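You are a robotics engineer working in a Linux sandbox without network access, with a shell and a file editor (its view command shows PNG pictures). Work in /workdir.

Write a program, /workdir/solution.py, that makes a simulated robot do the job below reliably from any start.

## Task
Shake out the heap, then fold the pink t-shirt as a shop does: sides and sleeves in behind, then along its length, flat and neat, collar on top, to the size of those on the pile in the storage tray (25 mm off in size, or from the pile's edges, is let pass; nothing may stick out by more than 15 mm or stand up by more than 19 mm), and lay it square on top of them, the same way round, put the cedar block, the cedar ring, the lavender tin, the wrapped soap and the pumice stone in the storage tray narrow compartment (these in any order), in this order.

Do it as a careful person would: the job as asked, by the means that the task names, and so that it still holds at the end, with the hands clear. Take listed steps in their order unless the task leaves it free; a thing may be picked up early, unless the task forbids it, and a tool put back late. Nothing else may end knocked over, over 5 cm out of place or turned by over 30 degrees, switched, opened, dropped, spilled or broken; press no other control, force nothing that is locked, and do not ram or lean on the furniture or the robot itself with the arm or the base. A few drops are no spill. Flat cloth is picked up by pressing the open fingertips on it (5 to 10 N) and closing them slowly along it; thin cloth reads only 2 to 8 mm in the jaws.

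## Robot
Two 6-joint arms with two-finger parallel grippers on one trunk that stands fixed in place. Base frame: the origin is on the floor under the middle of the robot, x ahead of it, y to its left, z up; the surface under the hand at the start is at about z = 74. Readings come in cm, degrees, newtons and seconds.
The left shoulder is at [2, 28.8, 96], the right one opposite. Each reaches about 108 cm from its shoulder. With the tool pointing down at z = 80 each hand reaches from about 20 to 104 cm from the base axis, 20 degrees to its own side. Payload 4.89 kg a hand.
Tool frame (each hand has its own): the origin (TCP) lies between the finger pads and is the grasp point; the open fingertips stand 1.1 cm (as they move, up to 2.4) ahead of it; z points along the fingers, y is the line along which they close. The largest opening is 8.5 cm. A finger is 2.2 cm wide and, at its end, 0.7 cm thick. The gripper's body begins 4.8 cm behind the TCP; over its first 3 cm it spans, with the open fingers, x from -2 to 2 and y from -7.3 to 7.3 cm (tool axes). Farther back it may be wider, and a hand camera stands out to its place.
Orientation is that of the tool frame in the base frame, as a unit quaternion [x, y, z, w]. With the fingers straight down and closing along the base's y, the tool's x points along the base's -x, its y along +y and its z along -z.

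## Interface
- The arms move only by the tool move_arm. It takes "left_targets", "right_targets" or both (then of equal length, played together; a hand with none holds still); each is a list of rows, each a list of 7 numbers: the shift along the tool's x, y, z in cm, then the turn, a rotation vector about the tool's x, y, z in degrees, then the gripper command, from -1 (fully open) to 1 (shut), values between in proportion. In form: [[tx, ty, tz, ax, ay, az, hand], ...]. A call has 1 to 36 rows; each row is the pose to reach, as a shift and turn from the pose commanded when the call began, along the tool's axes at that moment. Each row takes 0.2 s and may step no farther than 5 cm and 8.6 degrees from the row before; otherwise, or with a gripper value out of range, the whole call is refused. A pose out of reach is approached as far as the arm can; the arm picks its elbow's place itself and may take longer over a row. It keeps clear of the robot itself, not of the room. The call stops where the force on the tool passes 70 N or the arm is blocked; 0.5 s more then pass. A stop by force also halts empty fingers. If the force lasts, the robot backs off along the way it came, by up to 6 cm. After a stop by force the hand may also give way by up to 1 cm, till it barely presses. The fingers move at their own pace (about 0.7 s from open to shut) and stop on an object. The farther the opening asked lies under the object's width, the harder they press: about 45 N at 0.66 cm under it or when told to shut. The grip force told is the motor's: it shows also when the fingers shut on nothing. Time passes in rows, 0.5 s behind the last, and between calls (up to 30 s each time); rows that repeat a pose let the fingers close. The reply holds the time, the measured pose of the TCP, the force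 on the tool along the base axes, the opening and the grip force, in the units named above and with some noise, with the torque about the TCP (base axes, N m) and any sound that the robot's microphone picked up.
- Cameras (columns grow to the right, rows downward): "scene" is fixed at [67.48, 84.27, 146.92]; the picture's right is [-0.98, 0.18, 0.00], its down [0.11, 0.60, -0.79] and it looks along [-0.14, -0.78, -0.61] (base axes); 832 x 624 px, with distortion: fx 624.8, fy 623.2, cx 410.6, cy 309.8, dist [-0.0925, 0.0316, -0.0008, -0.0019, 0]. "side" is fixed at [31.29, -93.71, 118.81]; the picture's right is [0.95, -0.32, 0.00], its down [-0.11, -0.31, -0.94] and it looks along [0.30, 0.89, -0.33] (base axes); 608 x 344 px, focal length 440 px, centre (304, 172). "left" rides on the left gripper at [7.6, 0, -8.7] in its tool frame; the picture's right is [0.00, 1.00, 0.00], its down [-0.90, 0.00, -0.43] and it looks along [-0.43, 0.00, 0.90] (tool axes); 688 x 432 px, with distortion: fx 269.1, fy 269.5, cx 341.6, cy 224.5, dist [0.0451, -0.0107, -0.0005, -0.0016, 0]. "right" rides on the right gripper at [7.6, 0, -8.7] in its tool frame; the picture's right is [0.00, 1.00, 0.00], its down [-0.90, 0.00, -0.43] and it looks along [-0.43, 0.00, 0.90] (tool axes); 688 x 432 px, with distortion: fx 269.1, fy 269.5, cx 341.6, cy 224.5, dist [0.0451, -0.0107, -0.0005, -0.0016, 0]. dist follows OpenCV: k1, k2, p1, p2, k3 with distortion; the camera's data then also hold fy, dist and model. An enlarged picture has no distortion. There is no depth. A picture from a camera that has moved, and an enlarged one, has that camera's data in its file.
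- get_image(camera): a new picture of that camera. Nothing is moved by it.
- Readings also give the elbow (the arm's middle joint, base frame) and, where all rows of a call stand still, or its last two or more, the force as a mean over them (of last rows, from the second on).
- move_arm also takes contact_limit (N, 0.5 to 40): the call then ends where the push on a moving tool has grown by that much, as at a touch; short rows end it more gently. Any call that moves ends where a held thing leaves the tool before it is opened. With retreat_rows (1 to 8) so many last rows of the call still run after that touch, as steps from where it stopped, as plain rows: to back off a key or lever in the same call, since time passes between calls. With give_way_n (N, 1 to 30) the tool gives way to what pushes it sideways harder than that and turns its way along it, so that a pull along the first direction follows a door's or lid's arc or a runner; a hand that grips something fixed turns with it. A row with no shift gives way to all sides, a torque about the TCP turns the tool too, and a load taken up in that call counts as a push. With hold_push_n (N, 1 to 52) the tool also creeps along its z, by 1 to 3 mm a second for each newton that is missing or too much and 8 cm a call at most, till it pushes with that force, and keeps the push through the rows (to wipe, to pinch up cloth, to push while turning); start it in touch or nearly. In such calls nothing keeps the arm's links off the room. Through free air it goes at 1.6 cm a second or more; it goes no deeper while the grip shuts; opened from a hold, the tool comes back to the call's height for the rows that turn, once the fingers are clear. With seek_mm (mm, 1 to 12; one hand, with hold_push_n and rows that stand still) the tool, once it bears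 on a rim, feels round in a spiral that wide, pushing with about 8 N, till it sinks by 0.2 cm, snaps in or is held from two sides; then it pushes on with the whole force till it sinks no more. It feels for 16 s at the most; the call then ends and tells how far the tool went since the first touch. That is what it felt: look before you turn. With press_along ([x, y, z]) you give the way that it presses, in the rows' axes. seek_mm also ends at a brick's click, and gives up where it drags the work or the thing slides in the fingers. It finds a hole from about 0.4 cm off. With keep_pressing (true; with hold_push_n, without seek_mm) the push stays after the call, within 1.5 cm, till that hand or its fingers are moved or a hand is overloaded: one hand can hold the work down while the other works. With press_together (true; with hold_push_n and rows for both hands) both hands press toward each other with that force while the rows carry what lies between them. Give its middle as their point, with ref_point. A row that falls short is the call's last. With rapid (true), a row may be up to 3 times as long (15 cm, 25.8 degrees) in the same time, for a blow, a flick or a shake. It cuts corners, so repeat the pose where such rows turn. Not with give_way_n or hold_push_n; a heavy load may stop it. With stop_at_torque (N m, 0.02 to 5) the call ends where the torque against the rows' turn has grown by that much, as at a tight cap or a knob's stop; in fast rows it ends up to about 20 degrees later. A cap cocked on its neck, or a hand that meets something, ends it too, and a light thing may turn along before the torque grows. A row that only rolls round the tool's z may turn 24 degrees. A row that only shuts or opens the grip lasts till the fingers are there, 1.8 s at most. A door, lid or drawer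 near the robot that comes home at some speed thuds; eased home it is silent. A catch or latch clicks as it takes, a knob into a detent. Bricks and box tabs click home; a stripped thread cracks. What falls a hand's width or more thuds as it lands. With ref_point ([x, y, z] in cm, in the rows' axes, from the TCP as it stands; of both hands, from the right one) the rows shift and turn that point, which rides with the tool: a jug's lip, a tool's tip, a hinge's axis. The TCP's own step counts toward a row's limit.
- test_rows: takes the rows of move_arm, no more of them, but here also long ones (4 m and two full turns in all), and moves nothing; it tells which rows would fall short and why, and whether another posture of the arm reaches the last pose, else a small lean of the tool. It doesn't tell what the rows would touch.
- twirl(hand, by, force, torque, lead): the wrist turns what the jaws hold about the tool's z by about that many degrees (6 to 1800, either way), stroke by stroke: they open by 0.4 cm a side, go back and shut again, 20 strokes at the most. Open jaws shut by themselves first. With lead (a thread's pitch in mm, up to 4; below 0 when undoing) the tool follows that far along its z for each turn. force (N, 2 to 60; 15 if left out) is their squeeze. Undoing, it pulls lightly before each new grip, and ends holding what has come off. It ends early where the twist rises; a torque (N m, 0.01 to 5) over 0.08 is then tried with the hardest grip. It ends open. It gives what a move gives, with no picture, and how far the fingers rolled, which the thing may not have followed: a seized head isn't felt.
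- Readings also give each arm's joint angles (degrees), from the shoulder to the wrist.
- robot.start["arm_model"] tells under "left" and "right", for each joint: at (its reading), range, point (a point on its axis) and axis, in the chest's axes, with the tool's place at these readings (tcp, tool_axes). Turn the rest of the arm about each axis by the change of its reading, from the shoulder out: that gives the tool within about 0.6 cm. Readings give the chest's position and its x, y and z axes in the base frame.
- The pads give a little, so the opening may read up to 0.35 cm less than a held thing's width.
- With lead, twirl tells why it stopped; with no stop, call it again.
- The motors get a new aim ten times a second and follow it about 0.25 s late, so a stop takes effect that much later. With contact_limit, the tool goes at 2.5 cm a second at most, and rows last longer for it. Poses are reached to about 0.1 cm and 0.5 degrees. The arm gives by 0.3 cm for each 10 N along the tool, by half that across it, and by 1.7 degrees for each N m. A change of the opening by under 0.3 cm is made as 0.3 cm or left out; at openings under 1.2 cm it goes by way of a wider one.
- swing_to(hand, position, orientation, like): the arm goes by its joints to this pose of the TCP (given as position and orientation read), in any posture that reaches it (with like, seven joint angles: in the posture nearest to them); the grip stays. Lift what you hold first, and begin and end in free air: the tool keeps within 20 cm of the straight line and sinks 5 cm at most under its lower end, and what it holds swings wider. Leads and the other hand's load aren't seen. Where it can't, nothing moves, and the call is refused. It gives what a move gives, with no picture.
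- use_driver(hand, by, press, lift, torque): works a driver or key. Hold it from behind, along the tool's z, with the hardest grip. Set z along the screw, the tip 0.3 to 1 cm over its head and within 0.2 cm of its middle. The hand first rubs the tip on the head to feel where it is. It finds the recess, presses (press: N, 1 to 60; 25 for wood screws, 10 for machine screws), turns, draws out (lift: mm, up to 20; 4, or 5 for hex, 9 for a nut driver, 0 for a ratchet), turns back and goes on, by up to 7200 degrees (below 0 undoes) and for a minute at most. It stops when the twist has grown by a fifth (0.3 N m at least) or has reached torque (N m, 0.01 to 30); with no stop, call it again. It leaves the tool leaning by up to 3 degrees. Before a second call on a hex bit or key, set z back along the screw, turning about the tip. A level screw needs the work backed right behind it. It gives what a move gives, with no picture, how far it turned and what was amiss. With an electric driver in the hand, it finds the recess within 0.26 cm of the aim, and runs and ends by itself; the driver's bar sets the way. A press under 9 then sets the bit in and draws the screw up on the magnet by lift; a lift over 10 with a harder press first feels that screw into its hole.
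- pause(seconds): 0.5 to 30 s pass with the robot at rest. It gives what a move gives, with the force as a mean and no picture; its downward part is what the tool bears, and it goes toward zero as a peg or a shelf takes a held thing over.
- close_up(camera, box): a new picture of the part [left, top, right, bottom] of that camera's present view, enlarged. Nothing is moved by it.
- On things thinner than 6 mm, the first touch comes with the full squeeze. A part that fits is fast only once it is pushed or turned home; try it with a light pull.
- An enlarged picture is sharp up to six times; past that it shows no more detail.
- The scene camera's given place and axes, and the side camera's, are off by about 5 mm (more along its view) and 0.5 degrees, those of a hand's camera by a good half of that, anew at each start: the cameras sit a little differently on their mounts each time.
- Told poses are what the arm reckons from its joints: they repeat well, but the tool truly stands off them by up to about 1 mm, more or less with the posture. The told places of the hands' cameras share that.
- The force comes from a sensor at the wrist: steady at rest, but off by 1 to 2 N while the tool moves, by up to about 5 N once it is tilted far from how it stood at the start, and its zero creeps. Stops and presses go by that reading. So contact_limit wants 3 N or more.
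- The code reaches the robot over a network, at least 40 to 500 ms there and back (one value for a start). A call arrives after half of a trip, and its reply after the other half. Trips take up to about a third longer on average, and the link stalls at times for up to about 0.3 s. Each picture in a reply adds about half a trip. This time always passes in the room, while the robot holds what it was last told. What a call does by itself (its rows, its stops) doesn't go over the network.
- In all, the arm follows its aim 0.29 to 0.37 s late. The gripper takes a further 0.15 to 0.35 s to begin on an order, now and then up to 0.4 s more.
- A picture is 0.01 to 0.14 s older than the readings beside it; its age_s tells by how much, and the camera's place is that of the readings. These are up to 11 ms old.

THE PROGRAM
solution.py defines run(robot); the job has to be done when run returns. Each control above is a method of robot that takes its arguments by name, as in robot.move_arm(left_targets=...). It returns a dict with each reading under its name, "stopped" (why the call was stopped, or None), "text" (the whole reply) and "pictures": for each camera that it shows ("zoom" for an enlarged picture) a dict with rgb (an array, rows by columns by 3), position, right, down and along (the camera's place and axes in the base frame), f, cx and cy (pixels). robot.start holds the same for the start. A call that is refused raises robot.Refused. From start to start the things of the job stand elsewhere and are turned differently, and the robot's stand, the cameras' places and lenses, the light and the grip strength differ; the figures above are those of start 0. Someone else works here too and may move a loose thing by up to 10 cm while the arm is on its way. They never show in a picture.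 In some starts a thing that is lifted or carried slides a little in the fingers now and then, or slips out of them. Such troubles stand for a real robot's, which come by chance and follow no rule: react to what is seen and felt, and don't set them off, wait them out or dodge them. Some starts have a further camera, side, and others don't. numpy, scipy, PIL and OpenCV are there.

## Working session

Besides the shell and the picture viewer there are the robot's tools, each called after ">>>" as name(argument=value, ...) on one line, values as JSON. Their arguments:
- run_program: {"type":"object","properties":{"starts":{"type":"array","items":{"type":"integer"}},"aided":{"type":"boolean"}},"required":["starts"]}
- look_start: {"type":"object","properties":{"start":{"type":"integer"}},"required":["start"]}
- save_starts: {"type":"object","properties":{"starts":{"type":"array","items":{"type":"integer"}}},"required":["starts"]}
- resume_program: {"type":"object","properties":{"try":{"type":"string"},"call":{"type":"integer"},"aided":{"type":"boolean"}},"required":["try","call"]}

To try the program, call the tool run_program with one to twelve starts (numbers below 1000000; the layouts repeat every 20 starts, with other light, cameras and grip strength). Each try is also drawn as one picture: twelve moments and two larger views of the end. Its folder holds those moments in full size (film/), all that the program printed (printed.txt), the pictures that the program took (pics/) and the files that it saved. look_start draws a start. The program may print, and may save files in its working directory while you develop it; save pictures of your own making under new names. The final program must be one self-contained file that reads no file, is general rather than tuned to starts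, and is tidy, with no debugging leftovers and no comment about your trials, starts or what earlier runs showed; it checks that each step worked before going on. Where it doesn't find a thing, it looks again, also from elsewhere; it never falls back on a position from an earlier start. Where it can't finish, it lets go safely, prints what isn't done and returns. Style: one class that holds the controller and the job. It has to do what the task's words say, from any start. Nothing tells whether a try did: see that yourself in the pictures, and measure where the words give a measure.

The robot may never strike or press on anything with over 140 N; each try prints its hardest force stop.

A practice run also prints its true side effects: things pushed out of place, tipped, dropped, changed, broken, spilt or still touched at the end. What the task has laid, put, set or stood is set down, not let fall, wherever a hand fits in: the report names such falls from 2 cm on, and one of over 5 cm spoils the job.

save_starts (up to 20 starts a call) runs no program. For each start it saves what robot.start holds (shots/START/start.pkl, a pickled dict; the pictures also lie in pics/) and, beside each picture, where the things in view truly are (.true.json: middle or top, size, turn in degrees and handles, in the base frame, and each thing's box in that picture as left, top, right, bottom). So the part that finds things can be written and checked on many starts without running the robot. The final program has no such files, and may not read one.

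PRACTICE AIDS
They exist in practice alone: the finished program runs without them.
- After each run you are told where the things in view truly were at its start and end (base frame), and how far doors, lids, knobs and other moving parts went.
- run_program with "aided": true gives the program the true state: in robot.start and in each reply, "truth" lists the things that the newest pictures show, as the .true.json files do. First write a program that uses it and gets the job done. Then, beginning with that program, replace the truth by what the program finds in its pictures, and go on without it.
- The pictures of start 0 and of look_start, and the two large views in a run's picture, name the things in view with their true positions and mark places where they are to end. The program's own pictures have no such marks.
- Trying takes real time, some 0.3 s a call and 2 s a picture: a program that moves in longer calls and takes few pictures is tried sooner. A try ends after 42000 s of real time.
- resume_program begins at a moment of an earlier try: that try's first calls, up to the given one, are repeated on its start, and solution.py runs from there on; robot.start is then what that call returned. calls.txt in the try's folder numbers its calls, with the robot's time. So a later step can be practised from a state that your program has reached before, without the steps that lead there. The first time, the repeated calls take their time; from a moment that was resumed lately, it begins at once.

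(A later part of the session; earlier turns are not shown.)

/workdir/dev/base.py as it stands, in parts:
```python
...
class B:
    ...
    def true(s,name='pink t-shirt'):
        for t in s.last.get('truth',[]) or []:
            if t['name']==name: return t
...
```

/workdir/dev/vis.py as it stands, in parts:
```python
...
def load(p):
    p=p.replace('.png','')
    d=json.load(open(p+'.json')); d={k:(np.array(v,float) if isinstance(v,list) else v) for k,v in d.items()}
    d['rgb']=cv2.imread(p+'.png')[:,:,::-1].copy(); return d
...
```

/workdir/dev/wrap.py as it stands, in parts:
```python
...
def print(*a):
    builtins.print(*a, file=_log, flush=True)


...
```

```bash
cd /workdir && python3 - <<'EOF'
import json,glob
for s in (0,1,4,18):
    f=sorted(glob.glob(f'shots/{s}/pics/*scene*.true.json'))
    if not f: f=sorted(glob.glob(f'shots/{s}/*/*.true.json'))
    T=json.load(open(f[0]))
    T=T if isinstance(T,list) else T.get('things',T)
    for t in T:
        if 'shirt' in t['name'] or 'tray' in t['name'] or 'soap' in t['name'] or 'pile' in t['name']: print(s,json.dumps(t)[:330])
EOF
ls runs/019_start124/pics | grep zoom; cat runs/019_start124/pics/*_zoom.json | head -40 | tr -d '\n ' | cut -c1-600
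```

```text
0 {"name": "pink t-shirt", "centre": [47.7, 7.8, 78.4], "corners": [[41.1, -6.7, 74.7], [58.5, 0.6, 75.0], [54.0, 15.3, 80.1], [38.7, 14.8, 74.3]], "top_z": 88.4, "own_corners": [[38.3, 7.0, 74.3], [48.7, 9.6, 74.2], [39.6, -4.8, 75.2], [40.8, 13.7, 74.1]], "lies_open": 0.12, "neck": [58.6, 4.6, 74.4], "box": [375, 297, 508, 397]}
0 {"name": "storage tray narrow compartment", "top": [48.5, -23.5, 74.5], "size": [7.8, 39.8], "yaw": -93.0}
0 {"name": "wrapped soap", "centre": [74.1, -36.0, 75.9], "size": [6.2, 4.0, 2.2], "yaw": -86.0, "tilt": 0, "foot_top_z": [74.8, 77.0], "box": [272, 234, 294, 257]}
0 {"name": "folded pink t-shirt", "centre": [47.3, -44.8, 77.4], "size": [28.6, 37.2, 2.0], "yaw": -92.0, "tilt": 0, "foot_top_z": [76.5, 78.4], "box": [319, 180, 482, 247]}
0 {"name": "folded pink t-shirt", "centre": [48.2, -44.9, 75.4], "size": [28.6, 37.2, 2.0], "yaw": -94.0, "tilt": 0, "foot_top_z": [74.1, 76.7], "box": [321, 210, 482, 254]}
0 {"name": "storage tray", "centre": [47.6, -40.5, 75.5], "size": [43.0, 41.0, 3.0], "yaw": -93.0, "tilt": 0, "foot_top_z": [74.0, 77.0], "box": [308, 177, 508, 292]}
1 {"name": "pink t-shirt", "centre": [42.7, 12.7, 78.4], "corners": [[36.1, -1.7, 74.7], [53.5, 5.6, 75.0], [49.0, 20.3, 80.1], [33.7, 19.8, 74.3]], "top_z": 88.4, "own_corners": [[33.3, 12.0, 74.3], [43.7, 14.6, 74.2], [34.6, 0.2, 75.2], [35.8, 18.7, 74.1]], "lies_open": 0.12, "neck": [53.6, 9.6, 74.4], "box": [383, 279, 513, 381
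1 {"name": "storage tray narrow compartment", "top": [45.6, -16.1, 74.5], "size": [7.8, 39.8], "yaw": -96.0}
1 {"name": "wrapped soap", "centre": [75.7, -32.9, 75.9], "size": [6.2, 4.0, 2.2], "yaw": -94.0, "tilt": 0, "foot_top_z": [74.8, 77.0], "box": [217, 221, 239, 248]}
1 {"name": "folded pink t-shirt", "centre": [43.2, -37.3, 77.4], "size": [28.6, 37.2, 2.0], "yaw": -96.0, "tilt": 0, "foot_top_z": [76.5, 78.4], "box": [279, 146, 445, 231]}
1 {"name": "folded pink t-shirt", "centre": [43.9, -37.8, 75.4], "size": [28.6, 37.2, 2.0], "yaw": -97.0, "tilt": 0, "foot_top_z": [74.1, 76.7], "box": [283, 188, 446, 238]}
1 {"name": "storage tray", "centre": [43.7, -33.0, 75.5], "size": [43.0, 41.0, 3.0], "yaw": -96.0, "tilt": 0, "foot_top_z": [74.0, 77.0], "box": [265, 139, 477, 283]}
4 {"name": "pink t-shirt", "centre": [52.7, 2.8, 78.4], "corners": [[46.1, -11.7, 74.7], [63.5, -4.4, 75.0], [59.0, 10.3, 80.1], [43.7, 9.8, 74.3]], "top_z": 88.4, "own_corners": [[43.3, 2.0, 74.3], [53.7, 4.6, 74.2], [44.6, -9.8, 75.2], [45.8, 8.7, 74.1]], "lies_open": 0.12, "neck": [63.6, -0.4, 74.4], "box": [355, 280, 495, 388]
4 {"name": "storage tray narrow compartment", "top": [53.5, -28.9, 74.5], "size": [7.8, 39.8], "yaw": -90.0}
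4 {"name": "wrapped soap", "centre": [79.1, -41.0, 75.9], "size": [6.2, 4.0, 2.2], "yaw": -86.0, "tilt": 0, "foot_top_z": [74.8, 77.0], "box": [196, 238, 225, 266]}
4 {"name": "folded pink t-shirt", "centre": [53.3, -50.2, 77.4], "size": [28.6, 37.2, 2.0], "yaw": -90.0, "tilt": 0, "foot_top_z": [76.5, 78.4], "box": [223, 150, 385, 242]}
4 {"name": "folded pink t-shirt", "centre": [54.1, -50.0, 75.4], "size": [28.6, 37.2, 2.0], "yaw": -91.0, "tilt": 0, "foot_top_z": [74.1, 76.7], "box": [226, 204, 370, 250]}
4 {"name": "storage tray", "centre": [53.4, -45.9, 75.5], "size": [43.0, 41.0, 3.0], "yaw": -90.0, "tilt": 0, "foot_top_z": [74.0, 77.0], "box": [201, 145, 444, 297]}
18 {"name": "pink t-shirt", "centre": [54.3, 8.2, 78.4], "corners": [[48.0, 0.7, 80.1], [63.3, 1.2, 74.3], [60.9, 22.7, 74.7], [43.5, 15.4, 75.0]], "top_z": 88.4, "own_corners": [[63.7, 9.0, 74.3], [53.3, 6.4, 74.2], [62.4, 20.8, 75.2], [61.2, 2.3, 74.1]], "lies_open": 0.12, "neck": [43.4, 11.4, 74.4], "box": [380, 263, 499, 396]}
18 {"name": "storage tray narrow compartment", "top": [51.3, -15.4, 74.5], "size": [7.8, 39.8], "yaw": -87.0}
18 {"name": "wrapped soap", "centre": [86.0, -31.1, 75.9], "size": [6.2, 4.0, 2.2], "yaw": -107.0, "tilt": 0, "foot_top_z": [74.8, 77.0], "box": [211, 251, 232, 279]}
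18 {"name": "folded pink t-shirt", "centre": [52.2, -36.7, 77.4], "size": [28.6, 37.2, 2.0], "yaw": -87.0, "tilt": 0, "foot_top_z": [76.5, 78.4], "box": [263, 140, 430, 249]}
18 {"name": "folded pink t-shirt", "centre": [52.9, -36.2, 75.4], "size": [28.6, 37.2, 2.0], "yaw": -88.0, "tilt": 0, "foot_top_z": [74.1, 76.7], "box": [267, 197, 432, 255]}
18 {"name": "storage tray", "centre": [52.1, -32.4, 75.5], "size": [43.0, 41.0, 3.0], "yaw": -87.0, "tilt": 0, "foot_top_z": [74.0, 77.0], "box": [237, 132, 460, 305]}
145_zoom.json
145_zoom.png
164_zoom.json
164_zoom.png
176_zoom.json
176_zoom.png
188_zoom.json
188_zoom.png
197_zoom.json
197_zoom.png
{"position":[49.35,-53.1,132.04],"right":[-1.0,0.0039,-0.0003],"down":[0.0037,0.9613,0.2752],"along":[0.0014,0.2752,-0.9614],"f":539.6,"cx":391.0,"cy":366.0,"age_s":0.037}{"position":[49.46,-53.02,131.99],"right":[-1.0,0.0013,-0.0044],"down":[-0.0,0.962,0.2733],"along":[0.0046,0.2733,-0.962],"f":542.2,"cx":387.3,"cy":367.9,"age_s":0.029}{"position":[49.62,-53.05,132.1],"right":[-1.0,0.0008,0.0006],"down":[0.001,0.9618,0.2738],"along":[-0.0004,0.2738,-0.9618],"f":544.7,"cx":388.5,"cy":367.5,"age_s":0.044}{"position":[49.53,-53.12,131.96],"right":[-1.0,-0.0035,-0.0009],"down":[-0.0036,0.9608,0.2
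```

```bash
cd /workdir; wc -l dev/main.py dev/wrap.py dev/x9.py; sed -n 1,330p dev/main.py
```

```text
 1422 dev/main.py
  121 dev/wrap.py
  160 dev/x9.py
 1703 total
"""Shake out a t-shirt, fold it, lay it on the pile, and put five small things in the tray.

Lengths are in cm and angles in degrees, in the base frame. A place on the table is x, y, yaw. A hand's
pose is x, y, z of its shut fingertips, its yaw, and how far its fingers lean toward x and toward y.
A step that does not work raises RuntimeError.
"""
import cv2
import numpy as np
from scipy.ndimage import binary_fill_holes, map_coordinates
from scipy.optimize import minimize
from scipy.spatial.transform import Rotation

SIDE = {"left": 1, "right": -1}
OTHER = {"left": "right", "right": "left"}
INWARD = {"left": -90.0, "right": 90.0}  # the yaw at which a hand's camera looks toward the other hand
OPEN, SHUT = 8.5, 0.0
FINGERTIP = 2.5  # from the TCP to the shut fingertips
CAMERA = np.array([7.6, 0.0, -8.7 - FINGERTIP])  # from the fingertips to the hand's camera, in tool axes
SWIFT, STEADY, GENTLE = 8.0, 4.4, 1.5  # cm a row
PATIENCE = 620.0  # seconds after which no new attempt at the shirt is begun

TABLE = 74.0
TUB_SIZE, TUB_RIM = (23.2, 29.0), TABLE + 9.0
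TRAY_SIZE, TRAY_RIM, TRAY_FLOOR = (41.0, 43.0), TABLE + 3.0, TABLE + 0.5
COMPARTMENT_SIZE, COMPARTMENT_OFFSET = (39.8, 7.8), 17.0
PILE_TOP = TABLE + 4.4
BOARD_TOP = TABLE + 0.8
THINGS = {  # look, length, width, height
    "cedar block": ("cedar", 6.0, 3.0, 2.2),
    "wrapped soap": ("cream", 6.2, 4.0, 2.2),
    "pumice stone": ("speckled", 6.0, 3.8, 2.8),
    "cedar ring": ("cedar", 4.3, 4.3, 1.8),
    "lavender tin": ("purple", 4.8, 4.8, 2.4),
}
RING_WALL = 1.4
LIKE, PLAIN = 0.55, 0.7  # the least scores at which a thing counts as seen, and as plainly seen
FINGER_ROOM = 1.9  # left between things in the compartment

# The flat shirt: from the middle of its hem toward the collar, and outward from its centre line.
HEM_CORNER, SHOULDER, NAPE = (0.4, 23.5), (62.7, 21.0), (66.4, 0.0)
COLLAR = [NAPE, (66.7, 4.0), (68.0, 7.5), (66.4, 9.3)]
SLEEVE = [SHOULDER, (58.6, 28.4), (51.6, 36.0), (39.6, 28.8)]
SIDE_AND_HEM = [(32.0, 23.7), HEM_CORNER, (0.0, 0.0), (0.0, -10.0)]
FRONT = 0.03  # the least plainness of a neckband that shows the shirt to lie face up
SHOULDER_DROP = 2.3  # from the collar's tips down to where the shoulders are held
LOOP = 1.1  # the length of cloth that a fold takes up by being round
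TWO_LAYERS = 0.28  # the least opening of jaws that hold a pinch of both front and back


class ShirtJob:
    """The controller of the two arms, and the job that they do."""

    def __init__(self, robot):
        self.robot = robot
        self.readings = robot.start
        self.opening = {hand: OPEN for hand in SIDE}
        self.holding = set()
        self.near = self.far = self.left_edge = None
        self.tray = self.pile = self.pile_size = None
        self.tub = self.tub_home = None
        self.undone = ["the t-shirt", *(f"the {name}" for name in THINGS)]

    # ---------------------------------------------------------------- geometry

    @staticmethod
    def heading(angle):
        return np.array([np.cos(np.radians(angle)), np.sin(np.radians(angle))])

    @staticmethod
    def bearing(vector):
        return float(np.degrees(np.arctan2(vector[1], vector[0])))

    @staticmethod
    def wrap(angle, period, around=0.0):
        return (angle - around + period / 2) % period - period / 2 + around

    def to_world(self, place, points):
        c, s = self.heading(place[2])
        return np.asarray(points, float) @ [[c, s], [-s, c]] + place[:2]

    def to_local(self, place, points):
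        c, s = self.heading(place[2])
        return (np.asarray(points, float)[..., :2] - place[:2]) @ [[c, -s], [s, c]]

    @staticmethod
    def grid(xs, ys, cell=0.25):
        return np.stack(np.meshgrid(np.arange(*xs, cell), np.arange(*ys, cell), indexing="ij"), -1)

    def within(self, place, size, points, margin=0.0):
        return (np.abs(self.to_local(place, points)) < np.divide(size, 2) + margin).all(-1)

    @property
    def tray_edge(self):
        corners = [(TRAY_SIZE[0] / 2 * end, TRAY_SIZE[1] / 2) for end in (1, -1)]
        return self.to_world(self.tray, corners)[:, 1].max()

    @property
    def size(self):
        """The length and width to fold to: those of the pile, whose rounded edges look a little smaller."""
        return self.pile_size + (1.3, 0.3)

    @property
    def middle(self):
        """The y of the middle of the free table between the tray and the left edge."""
        return (self.tray_edge + self.left_edge) / 2

    # ---------------------------------------------------------------- moving

    @staticmethod
    def axes(pose):
        """The tool's axes in a pose, as the columns of a matrix."""
        lean = Rotation.from_rotvec([pose[5], -pose[4], 0.0], degrees=True)
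        return (lean * Rotation.from_euler("yz", [180.0, pose[3]], degrees=True)).as_matrix()

    def shortfall(self, hand, pose):
        """How far a pose lies beyond (above 0) or inside (below 0) the arm's easy reach, and the arm's heading."""
        fingers = self.axes(pose)[:, 2]
        wrist = pose[:3] - fingers * (24.2 + FINGERTIP) - [6.0, 42.0 * SIDE[hand], 96.0]
        radius = max(np.hypot(*wrist[:2]), 13.5)
        angle = np.arctan2(wrist[1], wrist[0]) + SIDE[hand] * np.arcsin(13.4 / radius)
        ahead = np.array([np.cos(angle), np.sin(angle), 0.0])
        link = np.cross(fingers, [-ahead[1], ahead[0], 0.0])
        joint = wrist - 10.0 * link / max(np.linalg.norm(link), 1e-6)
        out = joint @ ahead
        return max(np.hypot(out, joint[2]) - 79.5, 0.0) + min(out - 16.0, 0.0), ahead[:2]

    def pose(self, hand, xy, z, yaw=None, lean=(0.0, 0.0), level=False):
        """Fingers down, or leaning by as much of lean as the arm allows, or leaning as it needs to get there.

        With level, that last lean keeps both fingertips at the same height."""
        for part in np.linspace(1, 0, 16):
            pose = np.array([xy[0], xy[1], z, INWARD[hand] if yaw is None else yaw, *(part * np.array(lean))])
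            if self.shortfall(hand, pose)[0] >= 0:
                break
        while True:
            short, way = self.shortfall(hand, pose)
            if short == 0 or np.linalg.norm(pose[4:]) > (35 if level else 88):
                return pose
            if level:
                way = self.heading(pose[3]) * np.copysign(1.0, way @ self.heading(pose[3]))
            further = np.array([*pose[:4], *(pose[4:] + 1.5 * np.sign(short) * way)])
            if abs(self.shortfall(hand, further)[0]) >= abs(short):
                return pose
            pose = further

    def now(self, hand):
        _, jaws, fingers = Rotation.from_quat(self.readings[hand + "_orientation"]).as_matrix().T
        lean = self.heading(self.bearing(fingers)) * np.degrees(np.arccos(np.clip(-fingers[2], -1, 1)))
        jaws = Rotation.from_rotvec([-lean[1], lean[0], 0.0], degrees=True).apply(jaws)
        yaw = self.wrap(self.bearing(jaws) - 90, 360, -20 * SIDE[hand])
        return np.array([*(self.readings[hand + "_position"] + FINGERTIP * fingers), yaw, *lean])

    @staticmethod
    def shifted(pose, shift):
        return pose + [*shift, 0.0, 0.0, 0.0]

    @staticmethod
    def drawn_in(opening):
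        """How much less far the fingertips reach when they are held apart."""
        return 5.7 - np.sqrt(5.7 ** 2 - (opening / 2 - 0.54) ** 2)

    def raised(self, hand, by):
        now = self.now(hand)
        return self.pose(hand, now[:2], now[2] + by, now[3], now[4:])

    def width(self, hand):
        return self.readings[hand + "_gripper_width"]

    def move(self, *legs, may_stop=False, **options):
        """Go through legs. Each gives poses by hand, and may give openings ("open"), "pace" and least "rows"."""
        hands = [h for h in SIDE if any(h in leg or h in leg.get("open", ()) for leg in legs)]
        tracks = {hand: [np.append(self.now(hand), self.opening[hand])] for hand in hands}
        for leg in legs:
            pace, count, goals = leg.get("pace", STEADY), leg.get("rows", 1), {}
            for hand, track in tracks.items():
                goals[hand] = np.append(leg.get(hand, track[-1][:6]), leg.get("open", {}).get(hand, track[-1][6]))
                change = goals[hand] - track[-1]
                turn = np.linalg.norm(change[3:6]) / np.clip(1.9 * pace, 6, 20)
                count = max(count, np.linalg.norm(change[:3]) / pace, turn)
            for hand, track in tracks.items():
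                track.extend(np.linspace(track[-1], goals[hand], int(np.ceil(count)) + 1)[1:])
        return self.follow({hand: np.array(track[1:]) for hand, track in tracks.items()}, may_stop, options)

    def follow(self, tracks, may_stop, options):
        """Send rows of poses and openings, a call at a time; tells whether the arms were stopped."""
        restarts = 0
        while total := len(next(iter(tracks.values()))):
            count = int(np.ceil(total / np.ceil(total / 36)))
            rows = {hand: track[:count] for hand, track in tracks.items()}
            stopped = self.send(rows, options)
            if any(self.width(hand) < 0.1 for hand in self.holding):
                raise RuntimeError("what the hand held has slipped out of its fingers")
            away = np.max([np.linalg.norm(rows[hand][:, :3] - self.now(hand)[:3], axis=1) for hand in rows], 0)
            if stopped:
                count = np.argmin(away + sum(np.abs(rows[hand][:, 6] - self.width(hand)) for hand in rows))
                self.opening.update({hand: rows[hand][count, 6] for hand in rows})
            if stopped and ("left the tool" in stopped or "broke the call off" in stopped) and restarts < 3:
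                restarts += 1  # loose cloth has brushed the fingers, or the link has failed: go on from here
            elif stopped or (away[-1] > 4 and "hold_push_n" not in options):
                if may_stop:
                    return True
                raise RuntimeError(f"the arm was stopped ({stopped or 'out of reach'})")
            tracks = {hand: track[count:] for hand, track in tracks.items()}
        return False

    def send(self, tracks, options):
        targets, rapid = {}, False
        for hand, track in tracks.items():
            poses = np.vstack([self.now(hand), track[:, :6]])
            axes = np.array([self.axes(pose) for pose in poses])
            tcps = poses[:, :3] - FINGERTIP * axes[:, :, 2]
            shifts, turns = (tcps - tcps[0]) @ axes[0], Rotation.from_matrix(axes[0].T @ axes)
            rapid |= np.linalg.norm(np.diff(shifts, axis=0), axis=1).max() > 4.95
            rapid |= np.degrees((turns[:-1].inv() * turns[1:]).magnitude()).max() > 8.5
            grips = np.clip(1 - 2 * track[:, 6] / OPEN, -1, 1)
            rows = np.column_stack([shifts[1:], turns[1:].as_rotvec(degrees=True), grips])
            targets[hand + "_targets"] = rows.tolist()
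            self.opening[hand] = track[-1, 6]
        if rapid:
            options = dict(options, rapid=True)
        try:
            self.readings = self.robot.move_arm(**targets, **options)
        except self.robot.Refused as refusal:
            self.readings = self.robot.pause(seconds=0.5)
            return str(refusal)
        return self.readings["stopped"]

    def travel(self, **poses):
        """Take empty hands through free air, opening them on the way."""
        self.move({**poses, "pace": SWIFT, "open": {hand: OPEN for hand in poses}}, {})

    def rest(self, hand):
        """A pose on the hand's own side, clear of the work."""
        return self.pose(hand, (48.0, self.middle + 45.0 * SIDE[hand]), TABLE + 42)

    # ---------------------------------------------------------------- seeing

    def camera_over(self, hand, xy, height, yaw=None, back=0.0):
        """The pose that puts the hand's camera over xy, or as near as it gets, the fingers leaning back."""
        yaw = INWARD[hand] if yaw is None else yaw
        view = np.array([xy[0], xy[1], TABLE + height, yaw, *(-back * self.heading(yaw))])
        for _ in range(30):
            pose = self.shifted(view, -self.axes(view) @ CAMERA)
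            short, way = self.shortfall(hand, pose)
            if short == 0:
                break
            view += np.sign(short) * np.array([*(-0.5 * way), 0.0, 0.0, *way])
        return pose

    @staticmethod
    def develop(picture):
        """Add each pixel's redness, blueness and brightness, with the colour cast taken out by the table's wood."""
        picture = {key: np.asarray(value) for key, value in picture.items() if value is not None}
        red, green, blue = cv2.split(np.log(cv2.GaussianBlur(picture["rgb"].astype("f4"), (0, 0), 0.8) + 3))
        redness, blueness = red - green, blue - green
        wood = (blueness < -0.17) & (redness - blueness > 0.34) & (redness > 0.06) & (redness < 0.5)
        if wood.mean() > 0.03:
            redness -= np.median(redness[wood]) - 0.24
            blueness -= 0.55 * (np.median(blueness[wood]) + 0.35)
        return dict(picture, tones=cv2.merge([redness, blueness, green]))

    def photo(self, hand):
        return dict(self.develop(self.robot.get_image(camera=hand)["pictures"][hand]), shut=hand in self.holding)

    @staticmethod
    def project(picture, points, z):
        """Pixels of points at height z, and which of them are in view and not behind the fingers."""
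        rays = np.concatenate([points, np.broadcast_to(z, points.shape[:-1])[..., None]], -1) - picture["position"]
        depth = np.maximum(rays @ picture["along"], 1e-3)
        x, y = np.clip(rays @ picture["right"] / depth, -2, 2), np.clip(rays @ picture["down"] / depth, -2, 2)
        clear = (y < 0.11) | (y < 0.1 + 0.4 * np.abs(x) if picture.get("shut") else (np.abs(x) < 0.31) & (y < 0.57))
        if "dist" in picture:
            k1, k2, p1, p2, k3 = picture["dist"]
            r = x * x + y * y
            scale = 1 + r * (k1 + r * (k2 + r * k3))
            x, y = (x * scale + 2 * p1 * x * y + p2 * (r + 2 * x * x),
                    y * scale + 2 * p2 * x * y + p1 * (r + 2 * y * y))
        u, v = picture["cx"] + picture["f"] * x, picture["cy"] + picture.get("fy", picture["f"]) * y
        rows, columns = picture["rgb"].shape[:2]
        return u.astype("f4"), v.astype("f4"), clear & (u >= 0) & (v >= 0) & (u <= columns - 1) & (v <= rows - 1)

    def tones(self, pictures, points, z):
        """The colours at a grid of points, each from the nearest camera that sees it; NaN where none does."""
        tones = np.full(points.shape[:2] + (3,), np.nan, "f4")
        nearest = np.full(points.shape[:2], np.inf)
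        for picture in pictures:
            u, v, seen = self.project(picture, points, z)
            distance = np.linalg.norm(points - picture["position"][:2], axis=-1)
            better = seen & (distance < nearest)
            tones[better] = cv2.remap(picture["tones"], u, v, cv2.INTER_LINEAR)[better]
            nearest[better] = distance[better]
        return tones

    @staticmethod
    def coloured(tones, colour):
        red, blue, light = np.moveaxis(tones, -1, 0)
        return {
            "wood": (blue < -0.17) & (red > 0.1) & (red < 0.45) & (light > 3.6),
            "pale": (np.abs(red - 0.03) < 0.14) & (blue > -0.17) & (blue < 0.1) & (light > 4.2),
            "pink": (red > 0.16) & (blue > -0.05) & (blue < 0.9 * red) & (red - 2 * blue < 0.7) & (light > 3.2),
            "pinkish": (blue > -0.11) & (blue < 0.3) & (light > 3.2) & ((red > 0.1) | (light > 5.42)),
            "slate": (np.abs(red) < 0.15) & (blue > 0.03) & (light < 4.8),
        }[colour]

    @staticmethod
    def likeness(tones, look, on_white):
        """How much each point looks like one of the small things, from 0 to 1; on white, colours look paler."""
        def ramp(value, none, full):
            return np.nan_to_num(np.clip((value - none) / (full - none), 0, 1))

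        red, blue, light = np.moveaxis(tones, -1, 0)
        if look == "cedar":
            return ramp(red + 0.13 * on_white, 0.31, 0.42) * ramp(blue, -0.04, -0.12)
        if look == "purple":
            lettered = ramp(blue + 0.15 * on_white, 0.28, 0.42) * ramp(red, 0.05, 0.15)
            return cv2.morphologyEx(lettered, cv2.MORPH_CLOSE, cv2.getStructuringElement(cv2.MORPH_ELLIPSE, (13, 13)))
        if look == "cream":
            brightest = np.percentile(np.nan_to_num(light), 99.5)
            yellowish = ramp(blue - 0.1 * ~on_white, -0.04, -0.12)
            return yellowish * ramp(red, 0.2, 0.13) * ramp(light - brightest, -0.55, -0.25)
        grain = np.sqrt(np.maximum(cv2.cornerMinEigenVal(np.nan_to_num(light, nan=4.5), 5), 0))
        return ramp(grain, 0.045, 0.095) * ramp(np.abs(red), 0.22, 0.12)

    @staticmethod
    def patches(mask, smooth=3, close=3):
        """The connected parts of a mask, largest first, without specks or holes."""
        mask = binary_fill_holes(cv2.morphologyEx(mask.astype("u1"), cv2.MORPH_CLOSE, np.ones((close, close), "u1")))
        round_brush = cv2.getStructuringElement(cv2.MORPH_ELLIPSE, (smooth, smooth))
        mask = cv2.morphologyEx(mask.astype("u1"), cv2.MORPH_OPEN, round_brush)
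        _, labels, stats, _ = cv2.connectedComponentsWithStats(mask)
```

```bash
cd /workdir; cat dev/x9.py; cat dev/wrap.py
```

```text
class Enough(Exception):
    pass


class Job(Dev):
    filming = False
    flips = 0
    looks = 0
    lifted = None

    CAPS = dict(take_lowest=7000, lay_flat=9000, fold_first_side=9800)
    testing = False

    def check(self, name):
        if not self.mock and not self.testing and time.time() - _T0 > self.CAPS.get(name, 1e9):
            raise Enough(name)

    # ---- mock hooks
    def grab_heap(self, *a):
        hand = super().grab_heap(*a)
        if self.mock:
            self.robot.c.pin[hand] = tuple(v[:1] for v in self.robot.c.pin[hand])
        return hand

    def lay_diagonal(self):
        super().lay_diagonal()
        if self.mock:
            self.mock_flat(1)

    def lay_flat(self, *a, **k):
        super().lay_flat(*a, **k)
        if self.mock:
            self.mock_flat(1)

    def neckband(self, *a):
        self.flips += 1
        out = super().neckband(*a)
        return (0.05 if self.flips > 2 else 0.01) if self.mock else out

    def fold_first_side(self, *a):
        super().fold_first_side(*a)
        if self.mock and self.flips <= 2:
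            self.mock_flat(1)

    def judge_pile(self, *a):
        if self.mock:
            self.view_pile()
            self.looks += 1
            return (dict(left=3.0, right=4.5) if self.looks < 2 else dict(left=0.3, right=2.6) if self.looks < 3 else dict(left=1.0, right=1.0), 1.0, 1.5)
        return super().judge_pile(*a)

    def spot_thing(self, name, picture, centre, reach):
        if self.mock:
            t = self.robot.T[name]
            return 0.9 * (np.abs(np.array(t["centre"][:2]) - centre[:2]).max() < reach), np.array([*t["centre"][:2], t["yaw"] if t["size"][0] > t["size"][1] + .5 else t["yaw"] + 90 if t["size"][1] > t["size"][0] + .5 else 0.0]), BOARD_TOP
        out = super().spot_thing(name, picture, centre, reach)
        t = self.things.get(name)
        if out[0] > 0.35 or reach < 20:
            print("   spot", name, reach, fmt(out), "true", t and (t["centre"], t.get("yaw")))
        return out

    def carry_thing(self, name, *a):
        if self.mock:
            self.lifted = name
        out = super().carry_thing(name, *a)
        if self.mock:
            self.robot.T[name].update(centre=self.now("right")[:3].tolist(), yaw=self.tray[2] + (0 if self.robot.T[name]["size"][0] >= self.robot.T[name]["size"][1] else 90))
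            self.lifted = None
        return out

    def send(self, tracks, options):
        out = super().send(tracks, options)
        if self.mock and self.lifted and self.opening["right"] < THINGS[self.lifted][1]:
            self.readings = dict(self.readings, right_grip_force=19, right_gripper_width=self.opening["right"] + 0.45)
        return out

    # ---- filming and trials
    def move(self, *legs, **k):
        out = super().move(*legs, **k)
        if self.holding and self.filming:
            self.snap("scene")
        return out

    def lay_on_pile(self, *a):
        self.filming = True
        return super().lay_on_pile(*a)

    def shake_by_shoulders(self, *a):
        self.filming = True
        try:
            super().shake_by_shoulders(*a)
        finally:
            self.filming = False

    def measure_folded(self, guess, length):
        mask, points, _ = self.view_cloth()
        place, size = self.measure_fold(guess, points[mask])
        _, edges = self.long_edges(place, points[mask])
        print("   widths", np.round(edges[1] - edges[-1], 1)[::2])
        if (np.abs(edges[1] - edges[-1] - self.size[1]).max() > 5 or abs(size[0] - length) > 6) and not self.mock:
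            raise RuntimeError("the shirt did not fold to the pile's size")
        return place, size, mask, points

    def view_pile(self):
        if self.mock:
            self.read_pile = lambda pictures: (np.zeros((5, 2)), np.full(5, 78.0))
        out = super().view_pile()
        if not self.mock:
            self.zoom("right", self.pile, (46, 38), PILE_TOP + 2)
            self.snap("scene", "side")
        return out

    def uncurl_cuff(self, *a):
        self.snap("scene")
        if not self.mock:
            self.filming = False
        super().uncurl_cuff(*a)
        self.snap("scene")

    def neaten(self, level):
        self.filming = False
        print("   level", level)
        try:
            good = super().neaten(level)
        except RuntimeError as e:
            print("   neaten:", e)
            good = False
        print("   good", good)
        builtins.print("good", good, round(self.readings["clock"]))
        if not self.mock and time.time() - _T0 < 11300:
            self.testing = self.filming = True
            try:
                self.take_back(level)
                self.view_cloth()
            except RuntimeError as e:
                print("   take_back:", e)
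                self.let_go()
        if not self.mock:
            raise Enough("laid")
        return good

    def do_shirt(self):
        print(self.near, self.far, self.left_edge, fmt(self.pile), fmt(self.pile_size), fmt(self.tray))
        try:
            super().do_shirt()
        except Enough as e:
            builtins.print("capped", e)
            self.filming = False
            self.let_go()
        self.filming = False

    def do_things(self):
        if self.mock:
            super().do_things()

    def return_tub(self):
        if self.mock:
            super().return_tub()


# ======================================================================= development only
import time, json, traceback, builtins
_log = open("log.txt", "w")
_T0 = time.time()


def print(*a):
    builtins.print(*a, file=_log, flush=True)


def fmt(v):
        if "rgb" in v:
            return "pic"
        return "{" + " ".join(f"{k}:{fmt(x)}" for k, x in v.items() if k not in ("rgb", "tones")) [:300] + "}"
    if isinstance(v, (list, tuple)):
        return "(" + " ".join(map(fmt, v)) + ")"
    if isinstance(v, np.ndarray):
        return "[" + " ".join(f"{x:.1f}" for x in v.ravel()) + "]" if v.size < 10 and v.dtype.kind in 'fi' else f"<{v.shape}>"
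    if isinstance(v, (float, np.floating)):
        return f"{v:.3f}" if abs(v) < 1 else f"{v:.1f}"
    return str(v)


STARTS = np.array([[54.5, 13.38, 108.55], [61.09, 15.64, 110.04], [55.78, 5.69, 103.56], [57.25, 19.49, 106.69], [62.82, 15.59, 102.21], [54.45, 13.5, 106.48], [52.14, 20.66, 108.48], [55.82, 4.96, 106.48], [55.04, 10.57, 108.28], [55.0, 11.04, 104.44], [53.74, 16.17, 108.2], [55.04, 10.64, 108.45], [55.9, 4.27, 102.39], [55.35, 8.63, 102.94], [54.61, 12.3, 102.64], [56.49, 21.81, 109.39], [63.46, 25.85, 111.45], [55.75, 5.6, 106.07], [59.71, 21.68, 111.01], [56.08, 0.16, 107.53]])


class Dev(ShirtJob):
    def __init__(self, robot):
        super().__init__(robot)
        self.layout = int(np.linalg.norm(STARTS - robot.start["left_position"], axis=1).argmin())
        self.mock = robot.start.get("mock")
        self.calls = 0
        self.T = None

    def send(self, tracks, options):
        out = super().send(tracks, options)
        self.calls += 1
        L = self.readings
        print(f"   {time.time()-_T0:.0f}s c{L['clock']:.1f} #{self.robot.n if self.mock else self.calls} n{len(next(iter(tracks.values())))} {fmt(options) if options else ''} {(out or '')[:70]}",
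              *[f"| {h[0]} {fmt(self.now(h))} e{np.linalg.norm(self.now(h)[:3]-tracks[h][-1][:3]):.1f} F{fmt(np.array(L[h+'_wrist_force']))} w{L[h+'_gripper_width']} g{L[h+'_grip_force']:.0f}" for h in tracks],
              [l for l in L.get("text", "").split("\n") if "ound" in l] or "")
        self.note(L)
        return out

    def note(self, L):
        for t in L.get("truth") or []:
            if t["name"] == "pink t-shirt" and t != self.T:
                self.T = t
                print("        T", fmt([np.array(p) for p in t["own_corners"] + [t["neck"]]]), {k: v for k, v in t.items() if k not in ("own_corners", "neck", "name", "box", "corners")})

    def photo(self, hand):
        L = self.robot.get_image(camera=hand)
        self.calls += 1
        self.note(L)
        self.things = {t["name"]: t for t in L.get("truth") or []}
        print(f"   photo #{self.calls} {hand}")
        return dict(self.develop(L["pictures"][hand]), shut=hand in self.holding)

    def zoom(self, hand, place, size, z):
        picture = self.photo(hand)
        u, v, _ = self.project(picture, self.to_world(place, self.corners(size)), z)
        box = [int(max(u.min(), 0)), int(max(v.min(), 0)), int(min(u.max(), 687)), int(min(v.max(), 431))]
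        self.robot.close_up(camera=hand, box=box)
        self.calls += 1

    def snap(self, *cams):
        for c in cams:
            if not self.mock:
                try:
                    self.note(self.robot.get_image(camera=c))
                    self.calls += 1
                    if c in SIDE:
                        print(f"   photo #{self.calls} snap")
                except Exception:
                    pass

    def mock_flat(self, s=-1):
        c = self.robot.c
        c.x = np.c_[max(self.near + 5, 26) + 21 + s * -c.uv[:, 0], self.middle + s * (c.uv[:, 1] - 33), 74.3 + 0 * c.uv[:, 0]]
        c.v[:] = 0

    def check(self, name):
        pass


def traced(name):
    inner = getattr(Dev, name)
    static = isinstance(ShirtJob.__dict__.get(name), staticmethod)

    def outer(self, *a, **k):
        if name != "fit_part":
            print(f"> {name}", fmt(a), fmt(k) if k else "")
        self.check(name)
        out = inner(*a, **k) if static else inner(self, *a, **k)
        if out is not None:
            print(f"< {name}", fmt(out), fmt(self.tub) if name == "read_tub" else "")
        if name.startswith("match_"):
            print("   area", a[0].sum() / 16)
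        return out
    setattr(Dev, name, outer)


for _n in """survey find_tray find_pile find_tub read_tub move_tub view_cloth pinch release let_go grab_heap heap_top take_lowest stretch lay_diagonal lay_flat
 free_shoulders match_spread neckband far_line grab_tip shake_by_shoulders pinch_line pinch_tip fold_first_side fold_second_side uncurl_cuff fit_part end_of
 measure_folded fold_hem measure_fold lay_on_pile draw_shoulders pat_fold view_pile judge_pile neaten take_back locate_things carry_thing free_slot""".split():
    if hasattr(Dev, _n):
        traced(_n)


def run(robot):
    job = Job(robot)
    try:
        job.run()
    except Exception as e:
        print(traceback.format_exc())
        builtins.print("EXC", repr(e)[:150])
    builtins.print(f"clock {job.readings['clock']:.0f} real {time.time()-_T0:.0f}")
```

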